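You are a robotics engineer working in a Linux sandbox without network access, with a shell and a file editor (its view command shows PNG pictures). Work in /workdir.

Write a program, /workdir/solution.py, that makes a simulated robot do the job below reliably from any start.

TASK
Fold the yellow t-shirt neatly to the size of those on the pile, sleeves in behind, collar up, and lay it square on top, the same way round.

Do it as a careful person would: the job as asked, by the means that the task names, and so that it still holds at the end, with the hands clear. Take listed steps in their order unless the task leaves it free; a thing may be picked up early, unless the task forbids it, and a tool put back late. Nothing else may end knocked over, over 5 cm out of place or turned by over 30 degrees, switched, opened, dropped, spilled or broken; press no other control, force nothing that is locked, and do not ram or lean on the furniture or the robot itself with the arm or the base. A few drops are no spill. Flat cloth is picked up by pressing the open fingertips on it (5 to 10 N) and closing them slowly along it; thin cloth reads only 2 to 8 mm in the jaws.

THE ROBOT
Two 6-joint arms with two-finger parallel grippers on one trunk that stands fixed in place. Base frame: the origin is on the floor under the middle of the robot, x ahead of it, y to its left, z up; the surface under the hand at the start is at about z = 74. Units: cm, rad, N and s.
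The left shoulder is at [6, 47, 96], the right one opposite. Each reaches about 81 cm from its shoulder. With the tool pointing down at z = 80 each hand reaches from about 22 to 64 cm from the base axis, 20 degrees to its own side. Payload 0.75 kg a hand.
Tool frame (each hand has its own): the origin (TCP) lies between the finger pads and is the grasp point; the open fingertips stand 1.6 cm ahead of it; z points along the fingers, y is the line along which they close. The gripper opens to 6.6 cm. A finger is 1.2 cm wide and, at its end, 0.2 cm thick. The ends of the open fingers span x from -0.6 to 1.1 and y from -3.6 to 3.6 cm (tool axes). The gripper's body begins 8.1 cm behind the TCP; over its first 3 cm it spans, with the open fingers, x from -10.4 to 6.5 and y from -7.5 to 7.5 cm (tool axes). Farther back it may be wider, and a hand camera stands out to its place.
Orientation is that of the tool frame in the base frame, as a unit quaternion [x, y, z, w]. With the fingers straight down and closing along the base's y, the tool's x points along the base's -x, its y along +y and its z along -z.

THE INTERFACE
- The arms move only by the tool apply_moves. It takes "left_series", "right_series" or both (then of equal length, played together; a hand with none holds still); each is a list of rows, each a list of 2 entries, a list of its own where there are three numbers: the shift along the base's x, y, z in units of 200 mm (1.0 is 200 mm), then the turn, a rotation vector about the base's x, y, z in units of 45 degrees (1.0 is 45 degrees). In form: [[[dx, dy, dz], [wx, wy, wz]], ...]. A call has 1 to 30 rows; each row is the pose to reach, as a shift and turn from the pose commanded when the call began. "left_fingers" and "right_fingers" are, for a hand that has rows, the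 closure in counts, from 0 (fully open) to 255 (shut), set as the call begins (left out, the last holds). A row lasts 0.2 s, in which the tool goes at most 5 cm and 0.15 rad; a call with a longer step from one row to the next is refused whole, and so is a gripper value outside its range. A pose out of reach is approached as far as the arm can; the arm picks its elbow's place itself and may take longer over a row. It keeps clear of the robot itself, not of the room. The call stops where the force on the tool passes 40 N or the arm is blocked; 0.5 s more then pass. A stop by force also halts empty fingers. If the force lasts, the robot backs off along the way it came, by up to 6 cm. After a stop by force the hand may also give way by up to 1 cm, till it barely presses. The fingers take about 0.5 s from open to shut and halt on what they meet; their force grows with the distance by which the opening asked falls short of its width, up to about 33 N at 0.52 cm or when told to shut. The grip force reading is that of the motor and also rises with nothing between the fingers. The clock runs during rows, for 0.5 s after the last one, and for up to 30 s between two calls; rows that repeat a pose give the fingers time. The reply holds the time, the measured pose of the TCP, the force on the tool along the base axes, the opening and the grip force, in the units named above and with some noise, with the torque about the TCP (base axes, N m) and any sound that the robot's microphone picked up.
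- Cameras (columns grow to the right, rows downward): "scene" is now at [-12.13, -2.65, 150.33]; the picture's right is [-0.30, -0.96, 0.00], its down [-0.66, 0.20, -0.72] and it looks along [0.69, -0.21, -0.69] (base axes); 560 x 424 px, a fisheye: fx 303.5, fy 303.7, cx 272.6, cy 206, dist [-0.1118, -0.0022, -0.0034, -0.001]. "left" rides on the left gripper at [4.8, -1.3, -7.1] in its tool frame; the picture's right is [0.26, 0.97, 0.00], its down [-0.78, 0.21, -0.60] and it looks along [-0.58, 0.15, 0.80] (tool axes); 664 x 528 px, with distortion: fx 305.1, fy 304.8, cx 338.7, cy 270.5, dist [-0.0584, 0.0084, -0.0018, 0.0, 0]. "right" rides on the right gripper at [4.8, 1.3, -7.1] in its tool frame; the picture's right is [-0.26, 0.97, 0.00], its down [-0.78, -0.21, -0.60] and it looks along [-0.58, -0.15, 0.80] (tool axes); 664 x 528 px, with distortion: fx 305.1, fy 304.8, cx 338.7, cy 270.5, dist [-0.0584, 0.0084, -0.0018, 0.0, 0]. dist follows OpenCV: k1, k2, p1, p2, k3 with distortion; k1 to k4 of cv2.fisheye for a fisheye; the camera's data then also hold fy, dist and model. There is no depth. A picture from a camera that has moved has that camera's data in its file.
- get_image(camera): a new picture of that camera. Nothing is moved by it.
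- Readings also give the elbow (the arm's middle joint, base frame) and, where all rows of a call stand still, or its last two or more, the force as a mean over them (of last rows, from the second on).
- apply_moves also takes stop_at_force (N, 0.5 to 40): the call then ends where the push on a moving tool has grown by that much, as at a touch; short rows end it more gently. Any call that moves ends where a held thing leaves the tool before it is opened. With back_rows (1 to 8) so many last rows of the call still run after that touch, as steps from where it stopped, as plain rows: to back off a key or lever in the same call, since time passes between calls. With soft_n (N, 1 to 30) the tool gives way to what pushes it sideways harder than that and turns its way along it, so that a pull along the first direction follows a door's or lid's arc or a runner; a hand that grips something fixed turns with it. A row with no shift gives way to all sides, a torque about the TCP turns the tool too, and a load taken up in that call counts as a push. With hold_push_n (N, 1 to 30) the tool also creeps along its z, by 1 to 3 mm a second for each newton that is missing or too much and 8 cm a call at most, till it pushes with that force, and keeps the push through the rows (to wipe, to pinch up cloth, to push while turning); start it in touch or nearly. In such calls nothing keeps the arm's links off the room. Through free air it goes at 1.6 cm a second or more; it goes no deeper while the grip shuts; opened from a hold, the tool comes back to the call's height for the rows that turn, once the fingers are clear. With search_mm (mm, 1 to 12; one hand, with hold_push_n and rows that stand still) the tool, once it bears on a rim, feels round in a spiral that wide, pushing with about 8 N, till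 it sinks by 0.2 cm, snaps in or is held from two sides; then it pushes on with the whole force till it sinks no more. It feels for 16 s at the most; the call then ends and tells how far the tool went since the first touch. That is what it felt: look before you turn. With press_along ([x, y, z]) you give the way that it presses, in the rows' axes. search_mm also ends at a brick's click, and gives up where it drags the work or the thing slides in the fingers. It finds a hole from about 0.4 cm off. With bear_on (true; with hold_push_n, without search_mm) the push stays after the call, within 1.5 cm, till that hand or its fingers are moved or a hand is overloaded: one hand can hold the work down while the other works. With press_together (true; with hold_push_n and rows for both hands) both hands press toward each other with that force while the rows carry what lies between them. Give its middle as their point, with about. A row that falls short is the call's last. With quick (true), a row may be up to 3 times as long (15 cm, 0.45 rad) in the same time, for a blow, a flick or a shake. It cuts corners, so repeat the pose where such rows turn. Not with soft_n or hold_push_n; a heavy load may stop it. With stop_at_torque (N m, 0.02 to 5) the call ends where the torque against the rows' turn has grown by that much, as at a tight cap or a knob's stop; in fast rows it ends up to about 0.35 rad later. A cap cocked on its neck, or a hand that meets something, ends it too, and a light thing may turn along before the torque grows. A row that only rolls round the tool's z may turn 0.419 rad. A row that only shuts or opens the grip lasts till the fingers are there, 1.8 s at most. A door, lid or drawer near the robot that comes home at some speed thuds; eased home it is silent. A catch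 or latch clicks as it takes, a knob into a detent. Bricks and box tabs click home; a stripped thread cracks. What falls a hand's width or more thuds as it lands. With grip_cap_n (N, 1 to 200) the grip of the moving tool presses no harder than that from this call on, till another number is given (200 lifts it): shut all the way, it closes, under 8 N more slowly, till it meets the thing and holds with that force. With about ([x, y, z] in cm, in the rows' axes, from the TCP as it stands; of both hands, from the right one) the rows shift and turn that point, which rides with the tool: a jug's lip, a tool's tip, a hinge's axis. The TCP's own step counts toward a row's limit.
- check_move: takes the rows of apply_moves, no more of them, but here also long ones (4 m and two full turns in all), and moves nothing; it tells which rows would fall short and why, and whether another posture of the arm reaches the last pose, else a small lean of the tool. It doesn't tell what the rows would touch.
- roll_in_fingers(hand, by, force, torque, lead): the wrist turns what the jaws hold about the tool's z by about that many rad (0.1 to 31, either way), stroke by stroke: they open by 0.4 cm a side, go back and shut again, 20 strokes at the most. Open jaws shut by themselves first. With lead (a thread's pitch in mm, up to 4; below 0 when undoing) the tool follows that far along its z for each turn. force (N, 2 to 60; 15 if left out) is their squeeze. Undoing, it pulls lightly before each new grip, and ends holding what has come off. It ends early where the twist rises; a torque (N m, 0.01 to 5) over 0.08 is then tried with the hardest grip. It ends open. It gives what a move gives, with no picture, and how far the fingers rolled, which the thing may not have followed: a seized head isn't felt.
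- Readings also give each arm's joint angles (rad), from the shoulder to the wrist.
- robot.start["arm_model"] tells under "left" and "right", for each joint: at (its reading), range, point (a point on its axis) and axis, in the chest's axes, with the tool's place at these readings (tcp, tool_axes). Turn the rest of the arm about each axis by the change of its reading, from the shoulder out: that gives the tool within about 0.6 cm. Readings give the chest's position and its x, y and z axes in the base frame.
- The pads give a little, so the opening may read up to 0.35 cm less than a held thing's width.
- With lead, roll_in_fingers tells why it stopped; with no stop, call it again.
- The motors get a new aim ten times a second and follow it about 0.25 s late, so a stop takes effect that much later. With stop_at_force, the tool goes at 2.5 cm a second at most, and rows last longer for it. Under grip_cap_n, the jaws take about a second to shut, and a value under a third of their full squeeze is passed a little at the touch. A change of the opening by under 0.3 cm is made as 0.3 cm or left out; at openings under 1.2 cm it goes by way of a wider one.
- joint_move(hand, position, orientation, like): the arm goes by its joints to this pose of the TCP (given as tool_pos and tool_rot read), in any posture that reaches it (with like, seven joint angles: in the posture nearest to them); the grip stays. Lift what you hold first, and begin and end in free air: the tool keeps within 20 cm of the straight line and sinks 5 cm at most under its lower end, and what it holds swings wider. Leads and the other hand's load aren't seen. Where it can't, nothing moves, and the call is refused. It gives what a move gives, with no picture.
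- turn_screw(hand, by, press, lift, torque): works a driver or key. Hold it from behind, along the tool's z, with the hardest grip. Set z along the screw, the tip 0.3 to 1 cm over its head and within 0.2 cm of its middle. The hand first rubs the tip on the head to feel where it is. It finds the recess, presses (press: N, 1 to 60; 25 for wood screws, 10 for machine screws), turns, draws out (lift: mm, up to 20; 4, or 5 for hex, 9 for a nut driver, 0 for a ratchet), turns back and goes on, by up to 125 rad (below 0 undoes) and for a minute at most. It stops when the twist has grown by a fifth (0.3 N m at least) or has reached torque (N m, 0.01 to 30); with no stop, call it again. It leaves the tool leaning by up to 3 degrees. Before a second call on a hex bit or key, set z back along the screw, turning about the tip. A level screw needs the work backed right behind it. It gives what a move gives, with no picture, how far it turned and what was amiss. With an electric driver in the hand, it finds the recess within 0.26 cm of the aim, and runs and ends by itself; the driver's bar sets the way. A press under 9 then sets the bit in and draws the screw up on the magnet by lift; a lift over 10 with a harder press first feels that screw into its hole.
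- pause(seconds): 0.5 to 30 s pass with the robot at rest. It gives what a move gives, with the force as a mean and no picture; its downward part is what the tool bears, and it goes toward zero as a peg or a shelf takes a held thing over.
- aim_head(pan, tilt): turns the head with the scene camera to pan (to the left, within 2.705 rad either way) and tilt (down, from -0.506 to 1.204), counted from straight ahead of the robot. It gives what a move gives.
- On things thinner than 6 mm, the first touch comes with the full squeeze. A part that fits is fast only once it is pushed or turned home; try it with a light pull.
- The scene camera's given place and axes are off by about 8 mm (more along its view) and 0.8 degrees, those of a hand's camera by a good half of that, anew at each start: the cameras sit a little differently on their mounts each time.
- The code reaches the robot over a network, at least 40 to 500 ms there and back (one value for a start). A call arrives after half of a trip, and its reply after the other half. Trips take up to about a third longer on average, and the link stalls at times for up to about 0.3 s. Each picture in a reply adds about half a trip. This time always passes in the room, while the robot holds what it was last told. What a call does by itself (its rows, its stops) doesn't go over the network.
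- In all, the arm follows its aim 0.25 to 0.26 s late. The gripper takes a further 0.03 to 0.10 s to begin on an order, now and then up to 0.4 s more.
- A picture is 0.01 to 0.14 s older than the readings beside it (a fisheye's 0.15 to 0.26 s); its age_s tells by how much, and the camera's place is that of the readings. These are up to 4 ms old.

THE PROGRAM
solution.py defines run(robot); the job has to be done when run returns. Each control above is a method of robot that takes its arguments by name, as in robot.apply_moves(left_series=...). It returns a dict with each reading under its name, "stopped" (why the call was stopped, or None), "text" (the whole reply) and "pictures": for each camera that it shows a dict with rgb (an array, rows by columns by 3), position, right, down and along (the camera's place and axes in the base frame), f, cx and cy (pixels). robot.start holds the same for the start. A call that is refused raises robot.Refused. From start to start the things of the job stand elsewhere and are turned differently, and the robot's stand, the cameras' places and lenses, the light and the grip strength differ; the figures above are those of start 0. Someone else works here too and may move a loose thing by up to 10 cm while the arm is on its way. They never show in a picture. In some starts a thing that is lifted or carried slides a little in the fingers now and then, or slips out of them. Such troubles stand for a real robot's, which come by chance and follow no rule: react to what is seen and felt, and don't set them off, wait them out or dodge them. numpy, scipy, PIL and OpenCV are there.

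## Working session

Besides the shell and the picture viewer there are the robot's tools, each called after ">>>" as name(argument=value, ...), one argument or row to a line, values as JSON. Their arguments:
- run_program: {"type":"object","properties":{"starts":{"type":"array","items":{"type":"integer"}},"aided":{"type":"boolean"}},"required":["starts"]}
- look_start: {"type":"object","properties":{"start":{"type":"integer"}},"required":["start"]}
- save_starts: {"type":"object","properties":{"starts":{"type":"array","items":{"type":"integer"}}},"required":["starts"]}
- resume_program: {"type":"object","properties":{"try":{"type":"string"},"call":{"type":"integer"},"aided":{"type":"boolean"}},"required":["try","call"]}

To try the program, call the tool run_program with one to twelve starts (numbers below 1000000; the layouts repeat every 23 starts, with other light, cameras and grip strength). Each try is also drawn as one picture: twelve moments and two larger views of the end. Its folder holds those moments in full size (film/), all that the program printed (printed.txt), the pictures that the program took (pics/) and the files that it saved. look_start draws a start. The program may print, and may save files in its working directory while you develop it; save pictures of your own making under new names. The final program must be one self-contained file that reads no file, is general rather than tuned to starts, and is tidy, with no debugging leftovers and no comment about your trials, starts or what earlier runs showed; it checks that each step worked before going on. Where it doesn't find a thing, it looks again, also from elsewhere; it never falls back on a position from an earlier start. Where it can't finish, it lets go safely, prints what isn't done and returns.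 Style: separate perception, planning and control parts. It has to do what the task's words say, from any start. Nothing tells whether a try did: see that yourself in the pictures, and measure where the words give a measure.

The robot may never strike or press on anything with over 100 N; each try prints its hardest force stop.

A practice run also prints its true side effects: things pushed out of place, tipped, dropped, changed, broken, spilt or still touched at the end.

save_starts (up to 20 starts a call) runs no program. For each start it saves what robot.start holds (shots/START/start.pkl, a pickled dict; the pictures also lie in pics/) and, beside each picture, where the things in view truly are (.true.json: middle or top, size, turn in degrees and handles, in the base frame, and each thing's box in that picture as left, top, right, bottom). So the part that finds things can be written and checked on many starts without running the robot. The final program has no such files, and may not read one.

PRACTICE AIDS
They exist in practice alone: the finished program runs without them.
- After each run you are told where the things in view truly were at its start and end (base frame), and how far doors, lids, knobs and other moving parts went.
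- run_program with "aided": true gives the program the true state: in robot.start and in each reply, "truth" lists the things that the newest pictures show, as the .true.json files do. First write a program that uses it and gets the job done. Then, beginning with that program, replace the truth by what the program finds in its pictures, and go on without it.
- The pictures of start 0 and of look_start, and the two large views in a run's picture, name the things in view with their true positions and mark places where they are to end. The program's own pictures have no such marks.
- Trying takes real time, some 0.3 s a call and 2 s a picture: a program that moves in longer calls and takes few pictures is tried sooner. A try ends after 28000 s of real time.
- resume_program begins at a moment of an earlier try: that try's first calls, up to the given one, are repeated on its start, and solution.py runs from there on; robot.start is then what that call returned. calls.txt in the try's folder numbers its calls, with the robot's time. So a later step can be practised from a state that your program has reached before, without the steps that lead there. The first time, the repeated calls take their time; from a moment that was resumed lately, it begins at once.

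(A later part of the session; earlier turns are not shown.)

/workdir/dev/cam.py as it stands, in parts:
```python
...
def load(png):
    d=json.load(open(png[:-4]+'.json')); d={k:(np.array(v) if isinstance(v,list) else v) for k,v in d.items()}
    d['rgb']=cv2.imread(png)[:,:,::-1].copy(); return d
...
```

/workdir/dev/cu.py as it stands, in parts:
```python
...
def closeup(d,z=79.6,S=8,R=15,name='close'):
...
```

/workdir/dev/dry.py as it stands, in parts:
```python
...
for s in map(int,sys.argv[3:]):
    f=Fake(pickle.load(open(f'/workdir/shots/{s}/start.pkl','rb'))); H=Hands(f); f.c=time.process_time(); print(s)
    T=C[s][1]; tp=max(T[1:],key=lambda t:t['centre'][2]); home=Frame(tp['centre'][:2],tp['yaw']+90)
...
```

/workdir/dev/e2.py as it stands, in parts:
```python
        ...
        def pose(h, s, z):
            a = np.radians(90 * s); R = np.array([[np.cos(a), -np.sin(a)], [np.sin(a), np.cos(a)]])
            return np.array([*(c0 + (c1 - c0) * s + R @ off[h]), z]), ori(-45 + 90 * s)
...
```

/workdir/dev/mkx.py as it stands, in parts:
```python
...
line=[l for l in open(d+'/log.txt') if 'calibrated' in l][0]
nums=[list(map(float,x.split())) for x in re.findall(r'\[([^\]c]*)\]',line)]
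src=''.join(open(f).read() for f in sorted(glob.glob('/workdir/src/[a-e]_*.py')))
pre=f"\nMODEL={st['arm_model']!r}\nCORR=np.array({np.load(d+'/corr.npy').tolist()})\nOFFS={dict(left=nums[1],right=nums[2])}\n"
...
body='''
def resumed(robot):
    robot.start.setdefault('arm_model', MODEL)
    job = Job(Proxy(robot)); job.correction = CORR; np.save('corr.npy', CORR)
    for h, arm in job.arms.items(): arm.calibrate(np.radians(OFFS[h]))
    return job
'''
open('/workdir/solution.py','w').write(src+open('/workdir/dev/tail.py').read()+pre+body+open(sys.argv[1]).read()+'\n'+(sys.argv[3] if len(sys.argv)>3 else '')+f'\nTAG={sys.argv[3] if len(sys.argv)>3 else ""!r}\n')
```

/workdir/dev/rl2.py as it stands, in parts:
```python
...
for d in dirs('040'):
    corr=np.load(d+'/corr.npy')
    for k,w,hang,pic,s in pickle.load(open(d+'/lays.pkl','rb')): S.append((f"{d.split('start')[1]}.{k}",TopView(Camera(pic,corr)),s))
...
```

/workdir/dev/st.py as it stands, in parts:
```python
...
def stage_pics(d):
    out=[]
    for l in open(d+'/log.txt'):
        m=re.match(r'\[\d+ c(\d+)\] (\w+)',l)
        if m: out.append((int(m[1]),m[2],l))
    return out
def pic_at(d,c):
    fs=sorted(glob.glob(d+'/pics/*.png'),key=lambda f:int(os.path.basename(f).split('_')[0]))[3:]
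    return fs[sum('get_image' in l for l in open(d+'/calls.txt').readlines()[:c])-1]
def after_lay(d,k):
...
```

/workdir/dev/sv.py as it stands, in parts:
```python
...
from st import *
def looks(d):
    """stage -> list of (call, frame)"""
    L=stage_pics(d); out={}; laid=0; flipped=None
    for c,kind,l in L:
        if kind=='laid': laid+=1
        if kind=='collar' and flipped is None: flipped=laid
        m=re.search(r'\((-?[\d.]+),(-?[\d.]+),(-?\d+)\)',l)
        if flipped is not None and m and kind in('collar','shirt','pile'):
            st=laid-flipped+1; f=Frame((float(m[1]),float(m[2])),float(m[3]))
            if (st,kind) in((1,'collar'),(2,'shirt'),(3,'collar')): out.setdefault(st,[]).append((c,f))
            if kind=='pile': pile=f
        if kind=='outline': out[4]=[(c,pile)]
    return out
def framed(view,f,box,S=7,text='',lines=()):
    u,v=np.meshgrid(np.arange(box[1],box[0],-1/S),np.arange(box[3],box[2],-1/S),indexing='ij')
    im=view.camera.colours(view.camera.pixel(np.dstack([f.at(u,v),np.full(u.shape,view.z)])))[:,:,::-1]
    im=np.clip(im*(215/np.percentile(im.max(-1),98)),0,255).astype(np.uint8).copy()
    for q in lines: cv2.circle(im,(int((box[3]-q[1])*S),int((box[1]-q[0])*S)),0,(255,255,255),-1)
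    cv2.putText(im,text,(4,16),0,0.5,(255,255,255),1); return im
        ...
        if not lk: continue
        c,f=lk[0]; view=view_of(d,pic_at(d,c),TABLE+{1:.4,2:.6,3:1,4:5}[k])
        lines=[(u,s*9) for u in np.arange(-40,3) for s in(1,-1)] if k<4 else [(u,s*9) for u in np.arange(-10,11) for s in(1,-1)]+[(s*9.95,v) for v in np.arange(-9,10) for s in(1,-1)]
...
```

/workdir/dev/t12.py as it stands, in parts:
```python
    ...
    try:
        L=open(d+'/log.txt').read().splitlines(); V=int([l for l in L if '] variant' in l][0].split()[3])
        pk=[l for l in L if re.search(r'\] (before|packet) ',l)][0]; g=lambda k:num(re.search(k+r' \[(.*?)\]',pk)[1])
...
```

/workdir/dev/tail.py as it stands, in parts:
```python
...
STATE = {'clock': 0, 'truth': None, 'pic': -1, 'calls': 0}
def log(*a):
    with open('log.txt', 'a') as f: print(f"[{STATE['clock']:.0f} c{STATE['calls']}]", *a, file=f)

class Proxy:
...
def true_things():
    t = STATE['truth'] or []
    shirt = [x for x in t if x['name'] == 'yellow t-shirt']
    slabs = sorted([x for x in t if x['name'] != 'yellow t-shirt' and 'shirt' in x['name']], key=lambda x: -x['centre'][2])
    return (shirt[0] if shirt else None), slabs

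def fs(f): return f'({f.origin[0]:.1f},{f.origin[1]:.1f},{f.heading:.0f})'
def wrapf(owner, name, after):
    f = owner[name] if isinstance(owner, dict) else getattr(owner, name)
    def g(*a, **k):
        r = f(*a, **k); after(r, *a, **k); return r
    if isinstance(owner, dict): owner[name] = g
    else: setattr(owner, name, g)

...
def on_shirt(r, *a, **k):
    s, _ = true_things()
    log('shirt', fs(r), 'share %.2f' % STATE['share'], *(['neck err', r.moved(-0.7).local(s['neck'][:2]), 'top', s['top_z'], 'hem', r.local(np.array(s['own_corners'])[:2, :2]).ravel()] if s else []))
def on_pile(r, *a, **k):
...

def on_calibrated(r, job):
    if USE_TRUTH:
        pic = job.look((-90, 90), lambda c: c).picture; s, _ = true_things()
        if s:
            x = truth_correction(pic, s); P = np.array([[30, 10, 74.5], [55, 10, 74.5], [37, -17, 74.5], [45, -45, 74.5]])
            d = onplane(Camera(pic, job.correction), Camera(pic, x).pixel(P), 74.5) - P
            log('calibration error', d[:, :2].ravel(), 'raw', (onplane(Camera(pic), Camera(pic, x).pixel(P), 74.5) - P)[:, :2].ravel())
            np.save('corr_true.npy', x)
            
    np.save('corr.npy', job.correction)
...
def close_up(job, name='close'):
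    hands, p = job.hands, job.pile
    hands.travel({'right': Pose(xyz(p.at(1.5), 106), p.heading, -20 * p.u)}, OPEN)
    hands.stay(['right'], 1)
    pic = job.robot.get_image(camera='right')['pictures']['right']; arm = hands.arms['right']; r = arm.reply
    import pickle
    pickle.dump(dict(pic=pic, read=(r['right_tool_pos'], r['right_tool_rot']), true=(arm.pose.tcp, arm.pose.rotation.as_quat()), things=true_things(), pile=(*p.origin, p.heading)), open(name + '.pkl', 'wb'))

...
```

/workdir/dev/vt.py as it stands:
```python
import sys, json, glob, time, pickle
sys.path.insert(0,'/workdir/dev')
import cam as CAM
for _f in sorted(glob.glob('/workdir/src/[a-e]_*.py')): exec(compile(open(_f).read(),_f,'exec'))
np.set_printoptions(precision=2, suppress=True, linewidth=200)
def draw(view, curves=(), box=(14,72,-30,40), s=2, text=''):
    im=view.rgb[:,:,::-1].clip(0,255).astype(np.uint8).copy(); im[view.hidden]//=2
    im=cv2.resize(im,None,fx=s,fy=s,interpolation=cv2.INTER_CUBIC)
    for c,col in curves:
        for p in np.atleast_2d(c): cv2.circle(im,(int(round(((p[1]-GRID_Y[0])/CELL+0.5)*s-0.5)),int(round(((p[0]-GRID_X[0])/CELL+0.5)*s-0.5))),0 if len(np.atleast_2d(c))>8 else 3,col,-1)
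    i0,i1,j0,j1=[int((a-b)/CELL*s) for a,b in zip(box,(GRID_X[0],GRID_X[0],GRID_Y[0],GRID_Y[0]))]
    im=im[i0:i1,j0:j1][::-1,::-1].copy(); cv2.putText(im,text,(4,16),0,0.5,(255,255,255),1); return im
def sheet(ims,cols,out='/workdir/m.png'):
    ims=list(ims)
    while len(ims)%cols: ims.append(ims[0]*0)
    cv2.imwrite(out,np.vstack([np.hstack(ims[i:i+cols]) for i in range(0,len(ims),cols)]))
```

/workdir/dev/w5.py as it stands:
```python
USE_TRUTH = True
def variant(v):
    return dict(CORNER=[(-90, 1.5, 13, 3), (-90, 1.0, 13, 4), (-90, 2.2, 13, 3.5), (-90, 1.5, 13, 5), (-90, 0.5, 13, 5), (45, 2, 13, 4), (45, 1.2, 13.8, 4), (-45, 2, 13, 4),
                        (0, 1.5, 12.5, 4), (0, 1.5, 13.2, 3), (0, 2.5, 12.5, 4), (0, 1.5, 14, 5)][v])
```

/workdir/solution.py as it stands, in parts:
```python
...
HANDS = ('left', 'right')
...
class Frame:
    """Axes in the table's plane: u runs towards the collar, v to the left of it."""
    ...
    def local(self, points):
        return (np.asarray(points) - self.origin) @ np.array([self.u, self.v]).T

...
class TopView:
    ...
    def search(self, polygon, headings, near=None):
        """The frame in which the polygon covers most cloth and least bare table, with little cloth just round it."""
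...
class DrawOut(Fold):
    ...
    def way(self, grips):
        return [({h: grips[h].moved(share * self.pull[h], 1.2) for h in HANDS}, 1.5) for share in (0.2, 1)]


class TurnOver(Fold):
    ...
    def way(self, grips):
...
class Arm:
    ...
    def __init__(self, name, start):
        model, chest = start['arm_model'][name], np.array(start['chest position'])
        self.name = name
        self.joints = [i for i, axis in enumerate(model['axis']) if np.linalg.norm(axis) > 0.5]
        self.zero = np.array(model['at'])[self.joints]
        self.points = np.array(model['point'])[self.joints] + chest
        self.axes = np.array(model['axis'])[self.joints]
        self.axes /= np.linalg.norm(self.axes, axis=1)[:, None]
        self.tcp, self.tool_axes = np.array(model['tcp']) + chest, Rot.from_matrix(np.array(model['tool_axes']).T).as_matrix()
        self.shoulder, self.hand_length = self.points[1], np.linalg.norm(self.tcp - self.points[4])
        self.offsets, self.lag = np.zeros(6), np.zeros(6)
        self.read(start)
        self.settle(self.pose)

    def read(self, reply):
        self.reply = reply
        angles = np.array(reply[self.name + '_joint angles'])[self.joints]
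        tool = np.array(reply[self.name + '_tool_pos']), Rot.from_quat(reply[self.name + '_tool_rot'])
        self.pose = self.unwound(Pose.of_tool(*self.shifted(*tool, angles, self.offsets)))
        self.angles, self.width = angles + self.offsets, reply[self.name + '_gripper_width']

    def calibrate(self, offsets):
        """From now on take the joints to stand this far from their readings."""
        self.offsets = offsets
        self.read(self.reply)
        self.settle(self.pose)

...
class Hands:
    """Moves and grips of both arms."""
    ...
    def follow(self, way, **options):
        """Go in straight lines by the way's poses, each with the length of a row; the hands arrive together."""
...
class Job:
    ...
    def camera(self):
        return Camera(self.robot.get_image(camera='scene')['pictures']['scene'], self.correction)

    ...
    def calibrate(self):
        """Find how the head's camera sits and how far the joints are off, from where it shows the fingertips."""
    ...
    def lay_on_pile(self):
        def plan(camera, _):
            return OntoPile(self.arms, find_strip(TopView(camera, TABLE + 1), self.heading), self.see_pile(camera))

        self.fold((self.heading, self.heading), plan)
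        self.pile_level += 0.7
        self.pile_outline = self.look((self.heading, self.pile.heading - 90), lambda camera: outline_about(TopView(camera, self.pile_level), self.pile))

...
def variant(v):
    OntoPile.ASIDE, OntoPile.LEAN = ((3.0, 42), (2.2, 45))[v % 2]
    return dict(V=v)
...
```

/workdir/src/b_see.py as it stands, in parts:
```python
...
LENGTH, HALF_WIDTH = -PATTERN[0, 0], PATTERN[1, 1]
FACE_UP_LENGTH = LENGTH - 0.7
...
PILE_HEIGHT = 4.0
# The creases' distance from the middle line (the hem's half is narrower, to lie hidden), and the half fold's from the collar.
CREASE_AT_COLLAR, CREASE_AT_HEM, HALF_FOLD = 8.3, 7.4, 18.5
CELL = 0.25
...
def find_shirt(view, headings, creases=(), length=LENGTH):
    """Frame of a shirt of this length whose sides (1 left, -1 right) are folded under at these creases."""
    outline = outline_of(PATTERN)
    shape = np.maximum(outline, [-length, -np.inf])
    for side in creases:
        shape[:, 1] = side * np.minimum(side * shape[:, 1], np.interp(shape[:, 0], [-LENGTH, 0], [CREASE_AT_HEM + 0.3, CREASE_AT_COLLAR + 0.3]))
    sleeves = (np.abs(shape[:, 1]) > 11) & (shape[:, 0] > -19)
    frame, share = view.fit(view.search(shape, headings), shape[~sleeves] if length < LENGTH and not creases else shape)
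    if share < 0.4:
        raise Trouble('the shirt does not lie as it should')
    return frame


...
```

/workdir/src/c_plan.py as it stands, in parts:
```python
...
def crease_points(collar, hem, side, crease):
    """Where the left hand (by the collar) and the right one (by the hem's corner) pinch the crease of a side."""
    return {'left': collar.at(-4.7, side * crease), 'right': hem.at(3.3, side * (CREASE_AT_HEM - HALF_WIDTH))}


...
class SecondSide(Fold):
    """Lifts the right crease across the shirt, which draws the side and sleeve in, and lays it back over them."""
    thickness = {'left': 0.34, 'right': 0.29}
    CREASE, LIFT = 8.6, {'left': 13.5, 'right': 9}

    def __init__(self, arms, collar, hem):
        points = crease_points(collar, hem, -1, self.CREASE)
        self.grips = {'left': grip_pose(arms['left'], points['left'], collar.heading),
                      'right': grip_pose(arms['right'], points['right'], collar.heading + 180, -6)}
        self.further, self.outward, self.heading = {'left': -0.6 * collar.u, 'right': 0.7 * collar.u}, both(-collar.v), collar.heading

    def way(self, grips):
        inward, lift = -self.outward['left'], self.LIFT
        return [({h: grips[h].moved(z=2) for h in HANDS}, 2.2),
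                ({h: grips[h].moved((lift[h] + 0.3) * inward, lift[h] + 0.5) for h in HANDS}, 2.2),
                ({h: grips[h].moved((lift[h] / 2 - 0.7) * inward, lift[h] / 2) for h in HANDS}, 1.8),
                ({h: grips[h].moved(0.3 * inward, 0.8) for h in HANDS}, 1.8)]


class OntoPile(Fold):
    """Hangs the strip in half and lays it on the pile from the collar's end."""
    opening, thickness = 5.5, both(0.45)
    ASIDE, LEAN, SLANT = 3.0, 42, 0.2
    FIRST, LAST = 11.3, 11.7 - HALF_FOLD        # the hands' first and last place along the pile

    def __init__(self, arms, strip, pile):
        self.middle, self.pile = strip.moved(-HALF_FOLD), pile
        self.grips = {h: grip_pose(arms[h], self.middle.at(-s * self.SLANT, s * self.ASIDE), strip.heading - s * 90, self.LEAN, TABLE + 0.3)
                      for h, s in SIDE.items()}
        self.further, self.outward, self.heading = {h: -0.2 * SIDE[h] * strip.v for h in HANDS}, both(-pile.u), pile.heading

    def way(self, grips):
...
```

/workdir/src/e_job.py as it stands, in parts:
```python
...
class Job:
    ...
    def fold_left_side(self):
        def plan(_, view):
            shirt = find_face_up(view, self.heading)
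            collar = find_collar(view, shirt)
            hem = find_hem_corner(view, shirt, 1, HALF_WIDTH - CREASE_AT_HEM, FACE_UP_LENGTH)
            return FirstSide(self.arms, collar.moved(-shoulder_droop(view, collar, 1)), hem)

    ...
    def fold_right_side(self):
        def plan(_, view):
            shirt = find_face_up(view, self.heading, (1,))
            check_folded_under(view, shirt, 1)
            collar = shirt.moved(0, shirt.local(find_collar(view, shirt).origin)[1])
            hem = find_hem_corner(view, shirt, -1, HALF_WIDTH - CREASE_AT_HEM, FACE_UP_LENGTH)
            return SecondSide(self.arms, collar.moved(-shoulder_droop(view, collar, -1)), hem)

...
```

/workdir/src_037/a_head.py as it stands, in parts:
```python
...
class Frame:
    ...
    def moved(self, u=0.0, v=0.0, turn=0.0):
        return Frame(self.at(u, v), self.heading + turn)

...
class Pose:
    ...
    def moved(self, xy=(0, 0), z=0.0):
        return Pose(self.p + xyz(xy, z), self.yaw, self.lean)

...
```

```bash
cd /workdir/dev; cat > mkx2.py <<'E'
"""mkx2.py variant.py 'assignments' try:call ... : builds solution.py for resume_program on several tries"""
import sys, pickle, glob, re, numpy as np
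T={}
for a in sys.argv[3:]:
    t,c=a.split(':'); d=f'/workdir/runs/{t}'; s=t.split('start')[1]
    st=pickle.load(open(f'/workdir/shots/{s}/start.pkl','rb')); L=open(d+'/log.txt').read().splitlines()
    nums=[list(map(float,x.split())) for x in re.findall(r'\[([^\]c]*)\]',[l for l in L if 'calibrated' in l][0])]
    clock=float(open(d+'/calls.txt').read().splitlines()[int(c)-1].split()[1])
    piles=[l for l in L if '] pile (' in l and int(re.search(r' c(\d+)\]',l)[1])<=int(c)]
    pile=tuple(map(float,re.search(r'pile \((.*?)\)',piles[-1])[1].split(',')))
    T[clock]=dict(name=t,model=st['arm_model'],corr=np.load(d+'/corr.npy').tolist(),offs=dict(left=nums[1],right=nums[2]),pile=pile)
src=''.join(open(f).read() for f in sorted(glob.glob('/workdir/src/[a-e]_*.py')))
pre=f"\nTRIES={T!r}\n".replace('array(','np.array(').replace('np.np.','np.')
body='''
def resumed(robot):
    T = TRIES[min(TRIES, key=lambda c: abs(c - robot.start['clock']))]; log('resumed', T['name'], TAG)
    robot.start.setdefault('arm_model', T['model'])
    job = Job(Proxy(robot)); job.correction = np.array(T['corr']); np.save('corr.npy', job.correction)
    for h, arm in job.arms.items(): arm.calibrate(np.radians(T['offs'][h]))
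    job.gaze, job.heading, job.pile = job.VANTAGES[0][0], 15, Frame(T['pile'][:2], T['pile'][2])
    return job
'''
open('/workdir/solution.py','w').write(src+open('/workdir/dev/tail.py').read()+pre+body+open(sys.argv[1]).read()+'\n'+sys.argv[2]+f'\nTAG={sys.argv[2]!r}\n')
print(sorted(T))
E
cat > x5.py <<'E'
USE_TRUTH = False; WATCH = False
def snap(tag):
    job = STATE['job']; job.camera(); s, _ = true_things(); l, r = (job.arms[h].pose.p for h in HANDS)
    f = Frame((l + r)[:2] / 2, job.arms['left'].goal.yaw + 90)
    if s: print(tag, 'z %.0f' % l[2], 'w', *[a.width for a in job.arms.values()], *[np.r_[f.local(q[:2]), q[2] - l[2]] for q in s['own_corners'] + [s['neck']]])
plain_carry = Hands.carry
def carry(self, way):
    if not WATCH: return plain_carry(self, way)
    snap('first')
    for i, stretch in enumerate(way[1:]):
        self.follow([stretch]); snap(i)
        if i == 2: self.robot.pause(seconds=3); snap('paused'); [self.robot.get_image(camera=h) for h in HANDS]
    return True
Hands.carry = carry
def run(robot):
    job = resumed(robot)
    try:
        job.lay_on_pile(); close_up(job)
        print(*[l[:200] for l in open('log.txt') if 'packet' in l or 'picked' in l or 'STOP' in l])
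    except Exception: print(traceback.format_exc()[-600:])
E
python mkx2.py x5.py 'WATCH=True' 041_start316:82 041_start318:91 041_start319:92 041_start321:83 041_start303:82
```

```text
[151.0, 155.5, 159.1, 165.8, 186.0]
```

>>> resume_program(
  try="041_start316",
  call=82,
  aided=true,
)

```text
start 316: the program ran to its end; ended at 209 s after 32 calls; force stops 0; side effects: hw pile was pushed out of place; picture: runs/043_start316/film.png
truly, at the start (base frame, cm): yellow t-shirt middle [40.6, 4.0, 74.2], its own corners (two of the hem, then the upper outer ends) [[20.1, -11.1, 74.2], [20.1, 19.1, 74.3], [50.7, 27.0, 74.3], [50.7, -19.0, 74.3]], the middle of its top edge [58.6, 4.0, 74.2], 100% lying open; folded yellow t-shirt middle [31.8, -30.3, 77.0], turned -96.0 degrees; folded yellow t-shirt middle [32.2, -31.0, 75.0], turned -99.0 degrees
truly, at the end (base frame, cm): yellow t-shirt middle [31.7, -17.5, 79.4], its own corners (two of the hem, then the upper outer ends) [[38.8, -14.0, 80.3], [39.2, -25.8, 78.7], [38.0, -15.3, 80.1], [35.7, -18.8, 79.3]], the middle of its top edge [40.7, -16.6, 78.6], 29% lying open; folded yellow t-shirt middle [32.2, -17.0, 77.0], turned -90.0 degrees; folded yellow t-shirt middle [32.9, -18.1, 75.0], turned -92.0 degrees
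first z 77 w 0.6 0.62 [-15.7   1.7  -2.7] [-15.2  -3.7  -2.7] [10.9  3.  -2.4] [ 8.9 -0.7 -2.8] [15.4  1.7 -2.3]
0 z 96 w 0.6 0.62 [ -0.3   4.4 -17.6] [  0.1  -8.  -16.9] [  1.    2.7 -13.6] [ -0.3  -0.8 -12.3] [  3.2   1.6 -16.2]
1 z 100 w 0.6 0.62 [  0.    3.4 -17.6] [ -1.1  -8.9 -15.1] [  1.8   1.2 -12.9] [ -0.5  -1.8 -12. ] [  2.7  -0.5 -15.9]
2 z 99 w 0.6 0.62 [ -0.2   1.6 -17.5] [ -0.9  -9.1 -14.7] [  2.1   0.6 -12.6] [ -0.1  -2.3 -11.8] [  3.4  -1.  -15.5]
paused z 99 w 0.6 0.62 [ -0.1   1.5 -17.5] [ -1.1  -9.1 -14.7] [  2.1   0.6 -12.6] [ -0.1  -2.3 -11.7] [  3.3  -1.1 -15.5]
3 z 97 w 0.6 0.62 [ -0.6   2.6 -17.6] [ -0.4  -8.7 -16.3] [  0.9   2.2 -13.4] [ -0.3  -1.6 -12.1] [  3.2   1.4 -16.1]
4 z 87 w 0.6 0.62 [ 8.3  2.3 -8.9] [  6.7  -9.2 -10.3] [ 8.   1.  -8.2] [ 5.5 -2.1 -8. ] [  9.8  -0.3 -11.4]
5 z 81 w 0.6 0.62 [13.1  3.  -1. ] [13.7 -8.8 -2.6] [12.4  1.7 -1.1] [10.2 -1.8 -2. ] [15.1  0.5 -2.5]
[172 c7] picked OntoPile True 0.6 0.62
 [203 c29] packet neck [8.5 0.4] centre [-0.5 -0.5] corners [ 7.6  8.7 -8.2  8.2 -9.1 -8.   7.8 -9.3] hem [ 6.6  3.   7.  -8.8] top 81.9 pile moved [0.1 0.2 0.4]
```

```bash
cd /workdir/dev; python mkx2.py x5.py 'WATCH=True; HALF_FOLD=19.5; OntoPile.ASIDE, OntoPile.LEAN, OntoPile.LAST = 5.0, 35, -7.7' 041_start316:82 041_start318:91 041_start319:92 041_start321:83 041_start303:82
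```

```text
[151.0, 155.5, 159.1, 165.8, 186.0]
```

>>> resume_program(
  try="041_start316",
  call=82,
  aided=true,
)

```text
start 316: the program ran to its end; ended at 208 s after 32 calls; force stops 0; side effects: hw pile was pushed out of place; picture: runs/044_start316/film.png
truly, at the start (base frame, cm): yellow t-shirt middle [40.6, 4.0, 74.2], its own corners (two of the hem, then the upper outer ends) [[20.1, -11.1, 74.2], [20.1, 19.1, 74.3], [50.7, 27.0, 74.3], [50.7, -19.0, 74.3]], the middle of its top edge [58.6, 4.0, 74.2], 100% lying open; folded yellow t-shirt middle [31.8, -30.3, 77.0], turned -96.0 degrees; folded yellow t-shirt middle [32.2, -31.0, 75.0], turned -99.0 degrees
truly, at the end (base frame, cm): yellow t-shirt middle [31.2, -17.7, 79.4], its own corners (two of the hem, then the upper outer ends) [[38.0, -15.0, 78.8], [38.0, -26.0, 78.3], [38.4, -16.7, 79.5], [36.3, -18.0, 78.6]], the middle of its top edge [40.5, -17.7, 78.2], 30% lying open; folded yellow t-shirt middle [32.2, -17.0, 77.0], turned -90.0 degrees; folded yellow t-shirt middle [32.9, -18.1, 75.0], turned -92.0 degrees
first z 77 w 0.65 0.62 [-14.8   2.4  -2.5] [-14.8  -3.1  -2.5] [11.4  3.  -1.8] [ 9.7 -0.7 -2.6] [16.2  0.3 -2.5]
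0 z 96 w 0.65 0.62 [ -0.2   3.4 -16.2] [  0.3  -7.4 -16.4] [  1.6   1.1 -14.7] [ -0.7  -0.3 -13.2] [  2.2   0.2 -17. ]
1 z 100 w 0.65 0.62 [ -0.2   2.8 -16.2] [ -1.   -8.6 -14.8] [  1.5  -0.2 -13.9] [ -1.  -1. -13.] [  1.6  -1.5 -16.4]
2 z 99 w 0.65 0.62 [  0.1   1.7 -15.8] [ -0.9  -8.6 -14.9] [  1.7   0.1 -13.9] [ -0.7  -1.  -12.8] [  1.7  -1.1 -16.4]
paused z 99 w 0.65 0.62 [ -0.    1.6 -15.8] [ -0.9  -8.7 -14.9] [  1.7  -0.  -13.9] [ -0.7  -1.1 -12.8] [  1.7  -1.3 -16.4]
3 z 97 w 0.65 0.62 [ -0.    2.3 -16.2] [ -0.7  -8.4 -16. ] [  1.6   0.7 -14.6] [ -0.8  -0.5 -13.3] [  1.9  -0.3 -17. ]
4 z 87 w 0.65 0.62 [ 7.4  1.6 -8.5] [  6.7  -8.7 -10.6] [ 8.2 -0.1 -8.9] [ 5.3 -1.  -8.3] [  9.7  -0.9 -11.8]
5 z 81 w 0.65 0.62 [13.3  2.  -2.3] [13.4 -9.  -2.8] [13.8  0.3 -1.6] [11.7 -0.9 -2.6] [15.8 -0.6 -3. ]
[171 c7] picked OntoPile True 0.65 0.62
 [202 c29] packet neck [ 8.3 -0.7] centre [-1.  -0.7] corners [  7.7   8.7  -9.8   7.7 -10.   -7.5   6.4 -10.9] hem [ 5.8  2.   5.8 -9. ] top 81.8 pile moved [0.1 0.2 0.3]
```

```bash
cd /workdir; ls runs/044_start316/pics/*.png | tr '\n' ' '; cat > dev/hang.py <<'E'
import sys,glob,cv2,numpy as np,os
d=f'/workdir/runs/{sys.argv[1]}'; fs=sorted(glob.glob(d+'/pics/*_scene.png'))
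ims=[]
for i in map(int,sys.argv[2:]):
    im=cv2.imread(fs[i]); ims.append(cv2.resize(im[40:290,150:430],None,fx=1.8,fy=1.8,interpolation=cv2.INTER_CUBIC))
while len(ims)%3: ims.append(ims[0]*0)
cv2.imwrite('/workdir/m.png',np.vstack([np.hstack(ims[i:i+3]) for i in range(0,len(ims),3)]))
E
python dev/hang.py 044_start316 -9 -8 -7 -6 -4 -3
```

```text
runs/044_start316/pics/107_scene.png runs/044_start316/pics/109_scene.png runs/044_start316/pics/111_scene.png runs/044_start316/pics/115_scene.png runs/044_start316/pics/117_scene.png runs/044_start316/pics/119_scene.png runs/044_start316/pics/121_scene.png runs/044_start316/pics/123_scene.png runs/044_start316/pics/124_left.png runs/044_start316/pics/125_right.png runs/044_start316/pics/127_scene.png runs/044_start316/pics/129_scene.png runs/044_start316/pics/131_scene.png runs/044_start316/pics/136_scene.png runs/044_start316/pics/139_right.png 
```

View /workdir/m.png

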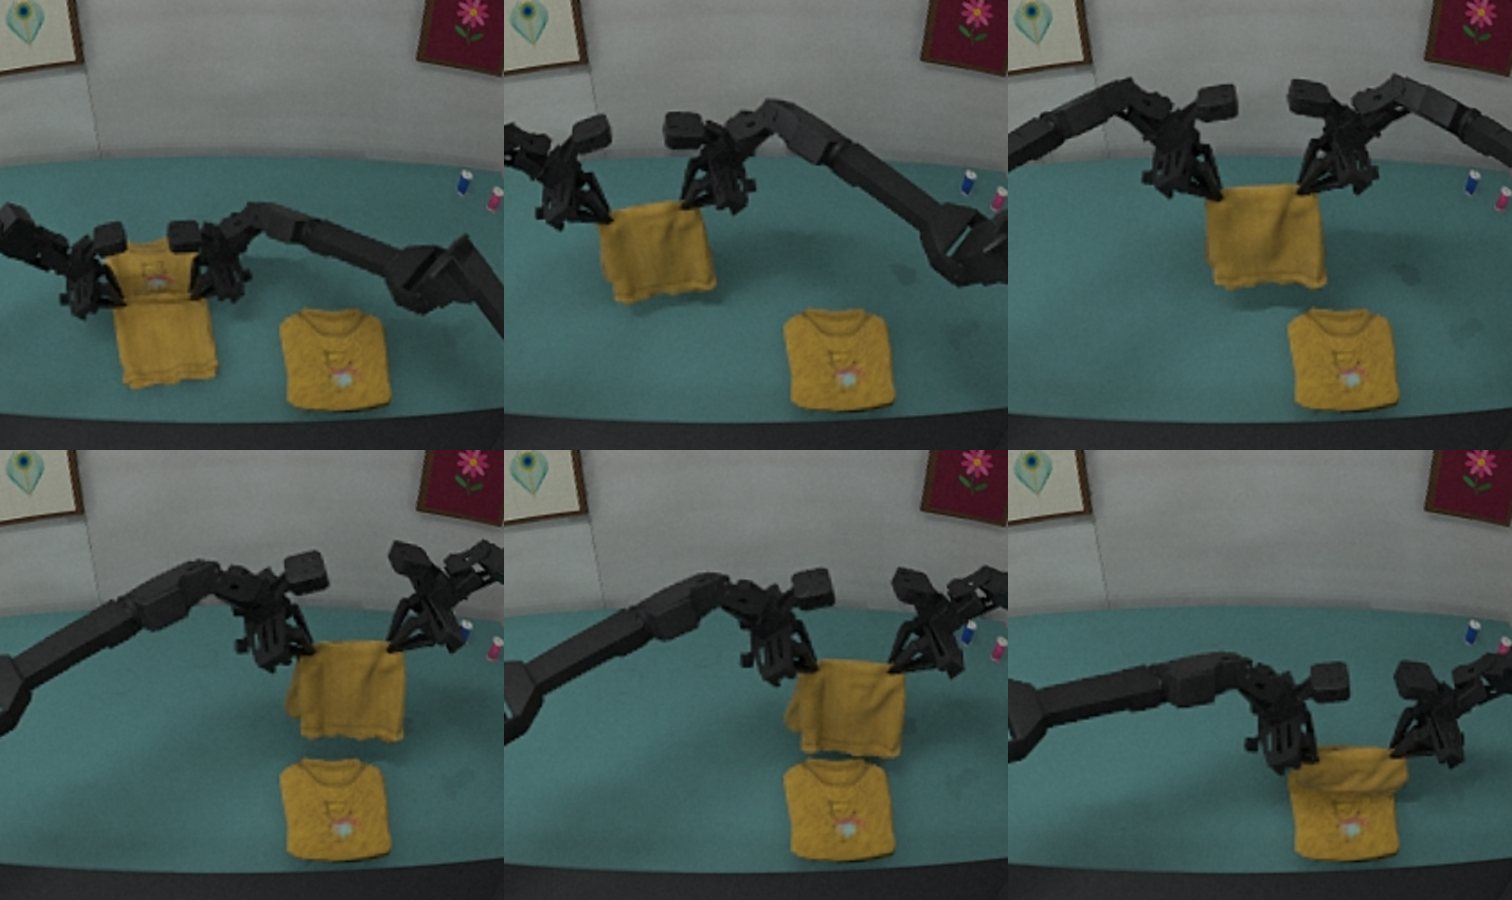

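```bash
cd /workdir/dev; cat > cu3.py <<'E'
from cu import *
ims=[]
for a in sys.argv[2:]:
    d=f'/workdir/runs/{a.replace(":","_start")}'
    ims.append(closeup(d,name=sys.argv[1] if os.path.exists(d+f'/{sys.argv[1]}.pkl') else 'close'))
sheet(ims,6)
E
python cu3.py before 037:9 037:11 037:12 037:6 037:13 044:316 039:0 039:1 039:5 039:10 039:16 043:316 039:8 039:3 039:7 039:14 039:21 039:22
```

```text
(no output)
```

View /workdir/m.png

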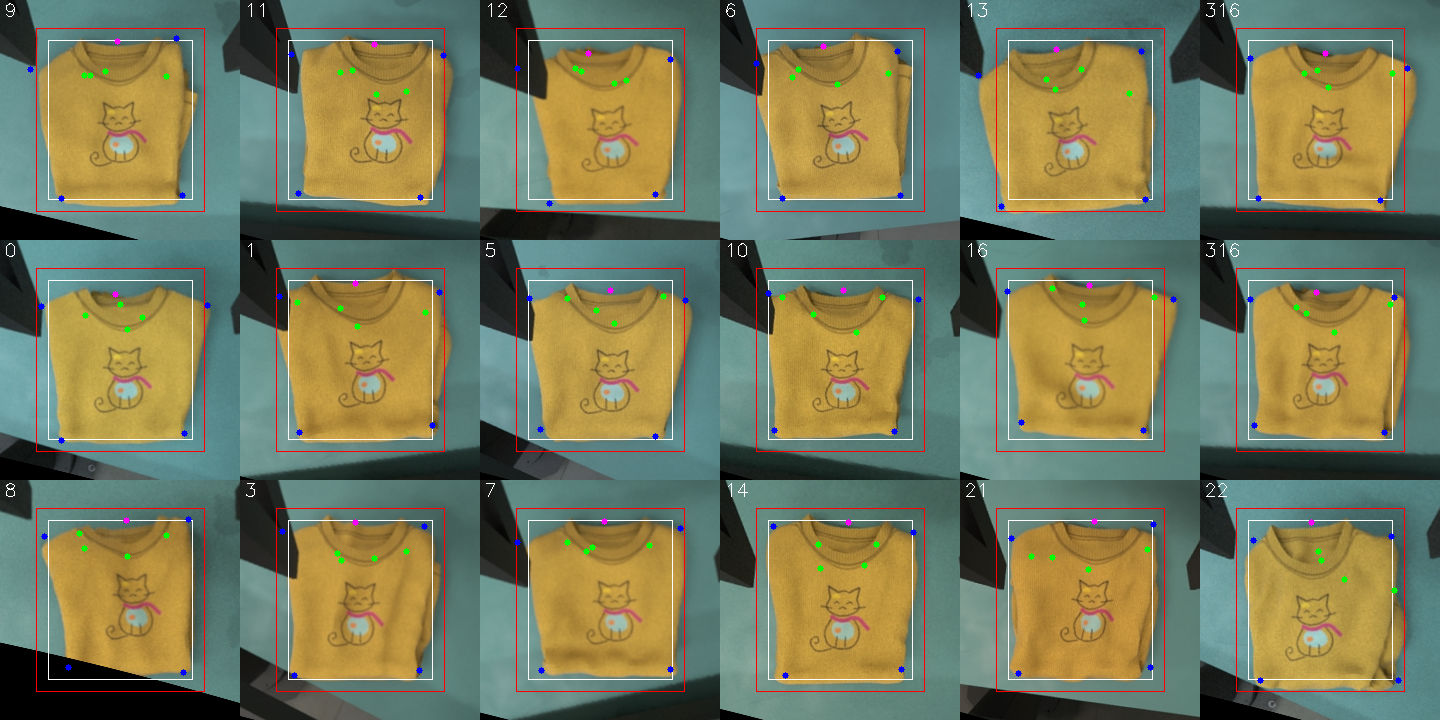

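```bash
cd /workdir/dev; grep -l -i "second" w*.py v*.py x*.py z*.py; for f in w3.py w4.py w5.py w6.py w7.py w8.py w9.py w10.py; do echo "--- $f"; grep -n -i -A14 "second" $f | cut -c1-200 | head -34; done | head -150
```

```text
w6.py
x5.py
--- w3.py
--- w4.py
--- w5.py
--- w6.py
36:    heading = self.fold_second_side(self.fold_first_side(self.turn_over()))
37-    home = self.see_pile(self.look(heading - 90, self.pile.heading + 90))
38-    self.slide_pile(Frame((36, -17.6), 0), np.array([2, 1.5, 10]))
39-    self.lay_on_pile(heading)
40-    if MODE == 'Y':
41-        self.fold((heading - 90, heading + 90), lambda camera, view: plan_n5(self.arms, TopView(camera, TABLE + 1.5), self.see_pile(camera)) if not STATE.update(v=0) else 0, N5[1])
42-    self.pile_level += 0.7
43-    self.pile_outline = outline_about(TopView(self.look(-60, 0), self.pile_level), self.pile)
44-Job.do = do
--- w7.py
--- w8.py
--- w9.py
--- w10.py
```

```bash
cd /workdir; for r in $(ls runs | cut -c1-3 | sort -u); do f=$(ls runs/${r}_*/solution.py 2>/dev/null| head -1); [ -z "$f" ] && continue; h=$(grep -A22 -E "^class SecondSide|^def (plan_)?second_side|^def plan_right|^def plan_second" $f | grep -i -E "lift|inward" | md5sum | cut -c1-6); echo -n "$r:$h "; done; echo; grep -A26 -E "^class SecondSide|^def (plan_)?second_side|^def plan_second" runs/028_start1/solution.py | cut -c1-180; grep -n -i "lift" dev/ops.py dev/e*.py dev/v*.py | cut -c1-190 | head -30
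```

```text
004:d41d8c 005:d41d8c 006:d41d8c 009:d41d8c 010:d41d8c 011:d41d8c 012:d41d8c 013:d41d8c 014:d41d8c 015:d41d8c 016:d41d8c 017:d41d8c 018:d41d8c 019:6fbc00 020:6fbc00 021:d40edc 022:d40edc 023:d40edc 024:d40edc 026:d40edc 027:d40edc 028:20b8ee 029:20b8ee 030:20b8ee 031:20b8ee 032:20b8ee 033:20b8ee 034:c9efd1 035:c9efd1 036:c9efd1 037:1f0af7 038:1f0af7 039:eec147 040:eec147 041:eec147 043:eec147 044:eec147 
class SecondSide(Fold):
    """Lifts the right crease across the shirt, which draws the side and sleeve in, and lays it back over them."""
    LIFT = {'left': 13.5, 'right': 9}

    def __init__(self, arms, collar, hem):
        points = crease_points(collar, hem, -1)
        self.grips = {'left': grip_pose(arms['left'], points['left'], collar.heading),
                      'right': grip_pose(arms['right'], points['right'], collar.heading + 180, -6)}
        self.further, self.outward, self.heading = {'left': -0.6 * collar.u, 'right': 1.3 * collar.u}, -collar.v, collar.heading

    def way(self, grips):
        inward, lift = -self.outward, self.LIFT
        return [({h: grips[h].moved(z=2) for h in HANDS}, 2.2),
                ({h: grips[h].moved((lift[h] + 0.3) * inward, lift[h] + 0.5) for h in HANDS}, 2.2),
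                ({h: grips[h].moved((lift[h] / 2 - 0.7) * inward, lift[h] / 2) for h in HANDS}, 1.8),
                ({h: grips[h].moved(0.3 * inward, 0.8) for h in HANDS}, 1.8)]


class OntoPile(Fold):
    """Hangs the strip in half and lays it on the pile from the collar's end."""
    opening, thickness = 5.5, 0.45
    ASIDE, LEAN, BEYOND_GRIP = 5.0, 35, 2.7

    def __init__(self, arms, strip, pile):
        self.middle, self.last = strip.moved(-HALF_FOLD), pile.moved(FOLDED[0, 0] + self.BEYOND_GRIP)
        self.grips = {h: grip_pose(arms[h], self.middle.at(0, SIDE[h] * self.ASIDE), strip.heading - SIDE[h] * 90, self.LEAN, TABLE + 0.3) for h in HANDS}
        self.further, self.outward, self.heading = {h: 0.5 * SIDE[h] * strip.v for h in HANDS}, -pile.u, pile.heading
dev/e1.py:19:    b.go({'left': ([28.5, 13.5, 82], ori())}, step=1.5); b.show('lift', ['left'])
dev/e1.py:21:    b.go({'left': ([30, 10, 92], ori())}, step=1.5); b.show('lift', ['left'])
dev/edge.py:39:wrapf(Hands, 'pick_up', lambda r, self, *a: watch(self, 'lifted'))
```

```bash
cd /workdir; cp -r src src_041; python - <<'E'
import re
def sub(f,a,b,n=1):
    s=open(f).read(); assert s.count(a)==n,(a,s.count(a)); open(f,'w').write(s.replace(a,b))
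sub('src/b_see.py',"""# The creases' distance from the middle line (the hem's half is narrower, to lie hidden), and the half fold's from the collar.
CREASE_AT_COLLAR, CREASE_AT_HEM, HALF_FOLD = 8.3, 7.4, 18.5""","""# The creases' distance from the middle line, and the half fold's from the collar. The hem's half is narrower, to lie
# hidden, and most so on the right (-1), where no sleeve holds the side in when the shirt hangs.
CREASE_AT_COLLAR, CREASE_AT_HEM, HALF_FOLD = 8.3, {1: 7.4, -1: 6.4}, 19.3""")
sub('src/b_see.py',"[CREASE_AT_HEM + 0.3,","[CREASE_AT_HEM[side] + 0.3,")
sub('src/c_plan.py',"side * (CREASE_AT_HEM - HALF_WIDTH)","side * (CREASE_AT_HEM[side] - HALF_WIDTH)")
sub('src/e_job.py',"1, HALF_WIDTH - CREASE_AT_HEM, FACE_UP_LENGTH)\n            return FirstSide","1, HALF_WIDTH - CREASE_AT_HEM[1], FACE_UP_LENGTH)\n            return FirstSide")
sub('src/e_job.py',"-1, HALF_WIDTH - CREASE_AT_HEM, FACE_UP_LENGTH)","-1, HALF_WIDTH - CREASE_AT_HEM[-1], FACE_UP_LENGTH)")
sub('src/c_plan.py',"""        inward, lift = -self.outward['left'], self.LIFT
        return [({h: grips[h].moved(z=2) for h in HANDS}, 2.2),
                ({h: grips[h].moved((lift[h] + 0.3) * inward, lift[h] + 0.5) for h in HANDS}, 2.2),
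                ({h: grips[h].moved((lift[h] / 2 - 0.7) * inward, lift[h] / 2) for h in HANDS}, 1.8),
                ({h: grips[h].moved(0.3 * inward, 0.8) for h in HANDS}, 1.8)]""","""        inward = -self.outward['left']
        return [({h: grips[h].moved(z=2) for h in HANDS}, 2.2),
                *(({h: grips[h].moved(across * self.LIFT[h] * inward, up * self.LIFT[h]) for h in HANDS}, 2) for across, up in self.ARC),
                ({h: grips[h].moved(0.3 * inward, 0.8) for h in HANDS}, 1.8)]""")
sub('src/c_plan.py',"""    CREASE, LIFT = 8.6, {'left': 13.5, 'right': 9}
""","""    CREASE, LIFT = 8.6, {'left': 13.5, 'right': 9}
    ARC = ((1.03, 1.05), (1.03, 0.75), (0.55, 0.42))       # across and up, in lifts; the flap leans on the body on the way back
""")
sub('src/c_plan.py',"11.3, 11.7 - HALF_FOLD ","11.3, 11.9 - HALF_FOLD ")
E
cat > dev/w14.py <<'E'
USE_TRUTH = False
def variant(v):
    CREASE_AT_HEM[-1] = (7.2, 6.3, 6.3)[v % 3]
    if v % 3 == 2: SecondSide.ARC = ((1.03, 1.05), (0.44, 0.5))
    return dict(V=v)
wrapf(Job, 'lay_on_pile', lambda r, job: close_up(job, 'before'))
E
python - <<'E'
import re
s=open('/workdir/dev/sv.py').read()
old=s[s.index('def looks'):s.index('def framed')]
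new='''def looks(d):
    """stage -> list of (call, frame)"""
    L=stage_pics(d); out={}; st=0
    for c,kind,l in L:
        if kind=='picked' and 'True' in l: st={'D':0,'T':1,'F':2,'S':3,'O':4}[l.split()[3][0]]
        m=re.search(r'\\((-?[\\d.]+),(-?[\\d.]+),(-?\\d+)\\)',l)
        if m and kind in('collar','shirt','pile'):
            f=Frame((float(m[1]),float(m[2])),float(m[3]))
            if (st,kind) in((1,'collar'),(2,'shirt'),(3,'collar')): out.setdefault(st,[]).append((c,f))
            if kind=='pile': pile=f
        if kind=='outline': out[4]=[(c,pile)]
    return out
'''
open('/workdir/dev/sv.py','w').write(s.replace(old,new).replace('c,f=lk[0]','c,f=lk[-1]'))
E
cd dev; python sv.py 041 12 3 4.5; cat dry.py | head -30
```

```text
 299 [8.6 8.6 8.2 8.  7.8 7.5 7.  6.4] [8.8 8.6 8.4 8.2 8.1 8.1 8.1 8.2] len 37.1
 301 [8.2 8.1 7.7 7.4 7.6 7.6 7.6 7.6] [8.1 8.1 7.8 7.7 7.8 7.9 8.1 8.5] len 38.0
 303 [8.9 9.1 8.6 8.2 8.2 8.1 8.  7.5] [8.9 9.  8.5 8.4 8.2 8.1 8.4 8.8] len 38.1
 305 [8.2 8.1 7.9 7.7 7.8 7.8 7.7 7.6] [8.1 8.1 8.1 7.8 7.7 7.8 7.8 7.8] len 37.7
 307 [8.8 8.6 8.4 8.2 8.1 7.6 7.1 5.6] [8.7 8.8 8.3 7.8 8.4 8.9 8.7 4.6] len 35.3
 308 [9.  8.8 8.5 8.2 8.1 8.  7.7 6.4] [8.9 8.9 8.6 8.3 8.1 7.8 7.9 8.2] len 38.4
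 310 [8.3 8.2 7.9 7.6 7.5 7.4 7.  6.3] [8.1 8.2 8.1 8.  7.8 7.8 8.  8.2] len 38.3
 312 [9.2 8.7 8.3 8.  7.8 7.8 7.7 6.7] [8.8 8.7 8.4 8.  7.8 7.5 7.5 7.5] len 37.2
 316 [8.8 8.6 8.5 8.3 8.3 8.  7.5 6.5] [8.7 8.6 8.3 8.1 8.1 8.  7.9 8.3] len 38.7
 318 [8.1 7.9 7.6 7.4 7.6 7.5 7.3 6.4] [7.8 7.9 7.4 7.4 7.7 8.  8.5 9.1] len 38.2
 319 [8.7 8.4 8.1 7.9 7.9 7.8 7.7 7.2] [8.3 8.8 8.4 8.1 8.1 7.9 7.8 7.8] len 38.6
 321 [9.1 8.9 8.3 8.  8.2 8.1 7.9 7.3] [8.9 8.8 8.6 8.  7.9 8.3 8.4 8.3] len nan
"""dry run of all motions on an ideal robot; reports stretch, roll, joint limits, hand distances, time"""
import os; exec(open("vt.py").read())
C=pickle.load(open('calib.pkl','rb'))
class Fake:
    def __init__(s,st):
        s.start=st; s.r={k:v for k,v in st.items() if k!='pictures'}; s.r['stopped']=None; s.arms={h:Arm(h,st) for h in HANDS}; s.t=0; s.worst={}
        s.lim={h:np.array(st['arm_model'][h]['range'])[s.arms[h].joints] for h in HANDS}
    def apply_moves(s,**k):
        n=0
        for h in HANDS:
            rows=k.get(h+'_series')
            if h+'_fingers' in k: s.r[h+'_gripper_width']=0.6 if k[h+'_fingers']==255 else 5
            if not rows: continue
            assert len(rows)<=30; n=len(rows)
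            p0=np.array(s.r[h+'_tool_pos']); r0=Rot.from_quat(s.r[h+'_tool_rot']); a=s.arms[h]; pp,pr=p0,r0
            for d,w in rows:
                p=p0+20*np.array(d); r=Rot.from_rotvec(np.array(w)*np.pi/4)*r0
                assert np.linalg.norm(p-pp)<=5 and (r*pr.inv()).magnitude()<=.15; pp,pr=p,r
                pose=Pose.of_tool(p,r); a.angles=a.inverse(pose,a.angles)
                m=np.degrees(np.minimum(a.angles-s.lim[h][:,0],s.lim[h][:,1]-a.angles))
                for key,val in ((h[0]+'joint',(round(m.min()),int(m.argmin()))),(h[0]+'mount',(round(mount_clearance(pose),1),)),(h[0]+'reach',(round(60-a.stretch(pose),1),)),(h[0]+'lean',(-round(np.hypot(*pose.lean)),)),(h[0]+'q5',(round(abs(np.degrees(a.angles[4]))),))):
                    s.worst[key]=min(s.worst.get(key,(99,)),val)
            s.r[h+'_tool_pos']=p; s.r[h+'_tool_rot']=r.as_quat(); q=np.zeros(7); q[a.joints]=a.angles; s.r[h+'_joint angles']=q
        s.t+=0.2*n+0.7; return s.r
    def rep(s,tag):
        print(f'  {tag} t={s.t:.0f} cpu={time.process_time()-s.c:.1f}',' '.join(f'{k}:{",".join(map(str,v))}' for k,v in s.worst.items())); s.worst={}; s.c=time.process_time()
Arm.FRICTION_LAG=np.zeros(6)
exec(open(sys.argv[1]).read().split('#---')[0]); globals().update(variant(int(sys.argv[2])))
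for s in map(int,sys.argv[3:]):
    f=Fake(pickle.load(open(f'/workdir/shots/{s}/start.pkl','rb'))); H=Hands(f); f.c=time.process_time(); print(s)
```

>>> save_starts(
  starts=[400,401,402,403,404,405,406,407,408,409,410,411],
)

```text
shots/400: start.pkl, pics/000_scene.true.json, pics/000_right.true.json, pics/000_left.true.json
shots/401: start.pkl, pics/000_scene.true.json, pics/000_right.true.json, pics/000_left.true.json
shots/402: start.pkl, pics/000_scene.true.json, pics/000_right.true.json, pics/000_left.true.json
shots/403: start.pkl, pics/000_scene.true.json, pics/000_right.true.json, pics/000_left.true.json
shots/404: start.pkl, pics/000_scene.true.json, pics/000_right.true.json, pics/000_left.true.json
shots/405: start.pkl, pics/000_scene.true.json, pics/000_right.true.json, pics/000_left.true.json
shots/406: start.pkl, pics/000_scene.true.json, pics/000_right.true.json, pics/000_left.true.json
shots/407: start.pkl, pics/000_scene.true.json, pics/000_right.true.json, pics/000_left.true.json
shots/408: start.pkl, pics/000_scene.true.json, pics/000_right.true.json, pics/000_left.true.json
shots/409: start.pkl, pics/000_scene.true.json, pics/000_right.true.json, pics/000_left.true.json
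shots/410: start.pkl, pics/000_scene.true.json, pics/000_right.true.json, pics/000_left.true.json
shots/411: start.pkl, pics/000_scene.true.json, pics/000_right.true.json, pics/000_left.true.json
```

```bash
cd /workdir/dev; sed -n 30,50p dry.py | cut -c1-220; python dry.py w14.py 1 400 2>&1 | tail -8 | cut -c1-250
```

```text
    f=Fake(pickle.load(open(f'/workdir/shots/{s}/start.pkl','rb'))); H=Hands(f); f.c=time.process_time(); print(s)
    T=C[s][1]; tp=max(T[1:],key=lambda t:t['centre'][2]); home=Frame(tp['centre'][:2],tp['yaw']+90)
    c=np.array(T[0]['own_corners'])[:,:2]; sh=Frame((c[0]+c[1])/2,bearing(c[1]-c[0])-90).moved(LENGTH)
    for p in tour_for_calibration(): H.follow([(p,4.5)],opening=0)
    f.rep('calib')
    def fold(tag,yaws,F):
        H.travel({h:Pose([38,SIDE[h]*40,102],y) for h,y in zip(HANDS,yaws)},5); H.hover(F.grips,5); print('    grips',[(x.p[:2].round(1),round(x.yaw),x.lean.round()) for x in F.grips.values()]); H.carry(H.pick_up(F,F.thi
    hem=lambda: {h:sh.at(-LENGTH,SIDE[h]*13) for h in HANDS}
    if hem()['left'][0]<24: fold('draw',(-90,90),DrawOut(H.arms,sh,hem())); sh=sh.moved(24.6-hem()['left'][0])
    e=fold('flip',(-90,90),TurnOver(H.arms,sh,hem(),home)).last.moved(-36.2,0.5,180)
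    fold('A',(-45,135),FirstSide(H.arms,e,e.moved(-38.3,14.3)))
    P=Frame(*eval(os.environ.get('P','(38,-18),-5')))
    s2=Frame((61.3,18.4),14)
    fold('B',(15,165),SecondSide(H.arms,s2,s2.moved(-38.3,-15)))
    fold('half',(11,11),OntoPile(H.arms,Frame((62.5,17),12),P))
Traceback (most recent call last):
  File "/workdir/dev/dry.py", line 28, in <module>
    exec(open(sys.argv[1]).read().split('#---')[0]); globals().update(variant(int(sys.argv[2])))
    ~~~~^^^^^^^^^^^^^^^^^^^^^^^^^^^^^^^^^^^^^^^^^^^
  File "<string>", line 6, in <module>
NameError: name 'wrapf' is not defined. Did you mean: 'wrap'?
```

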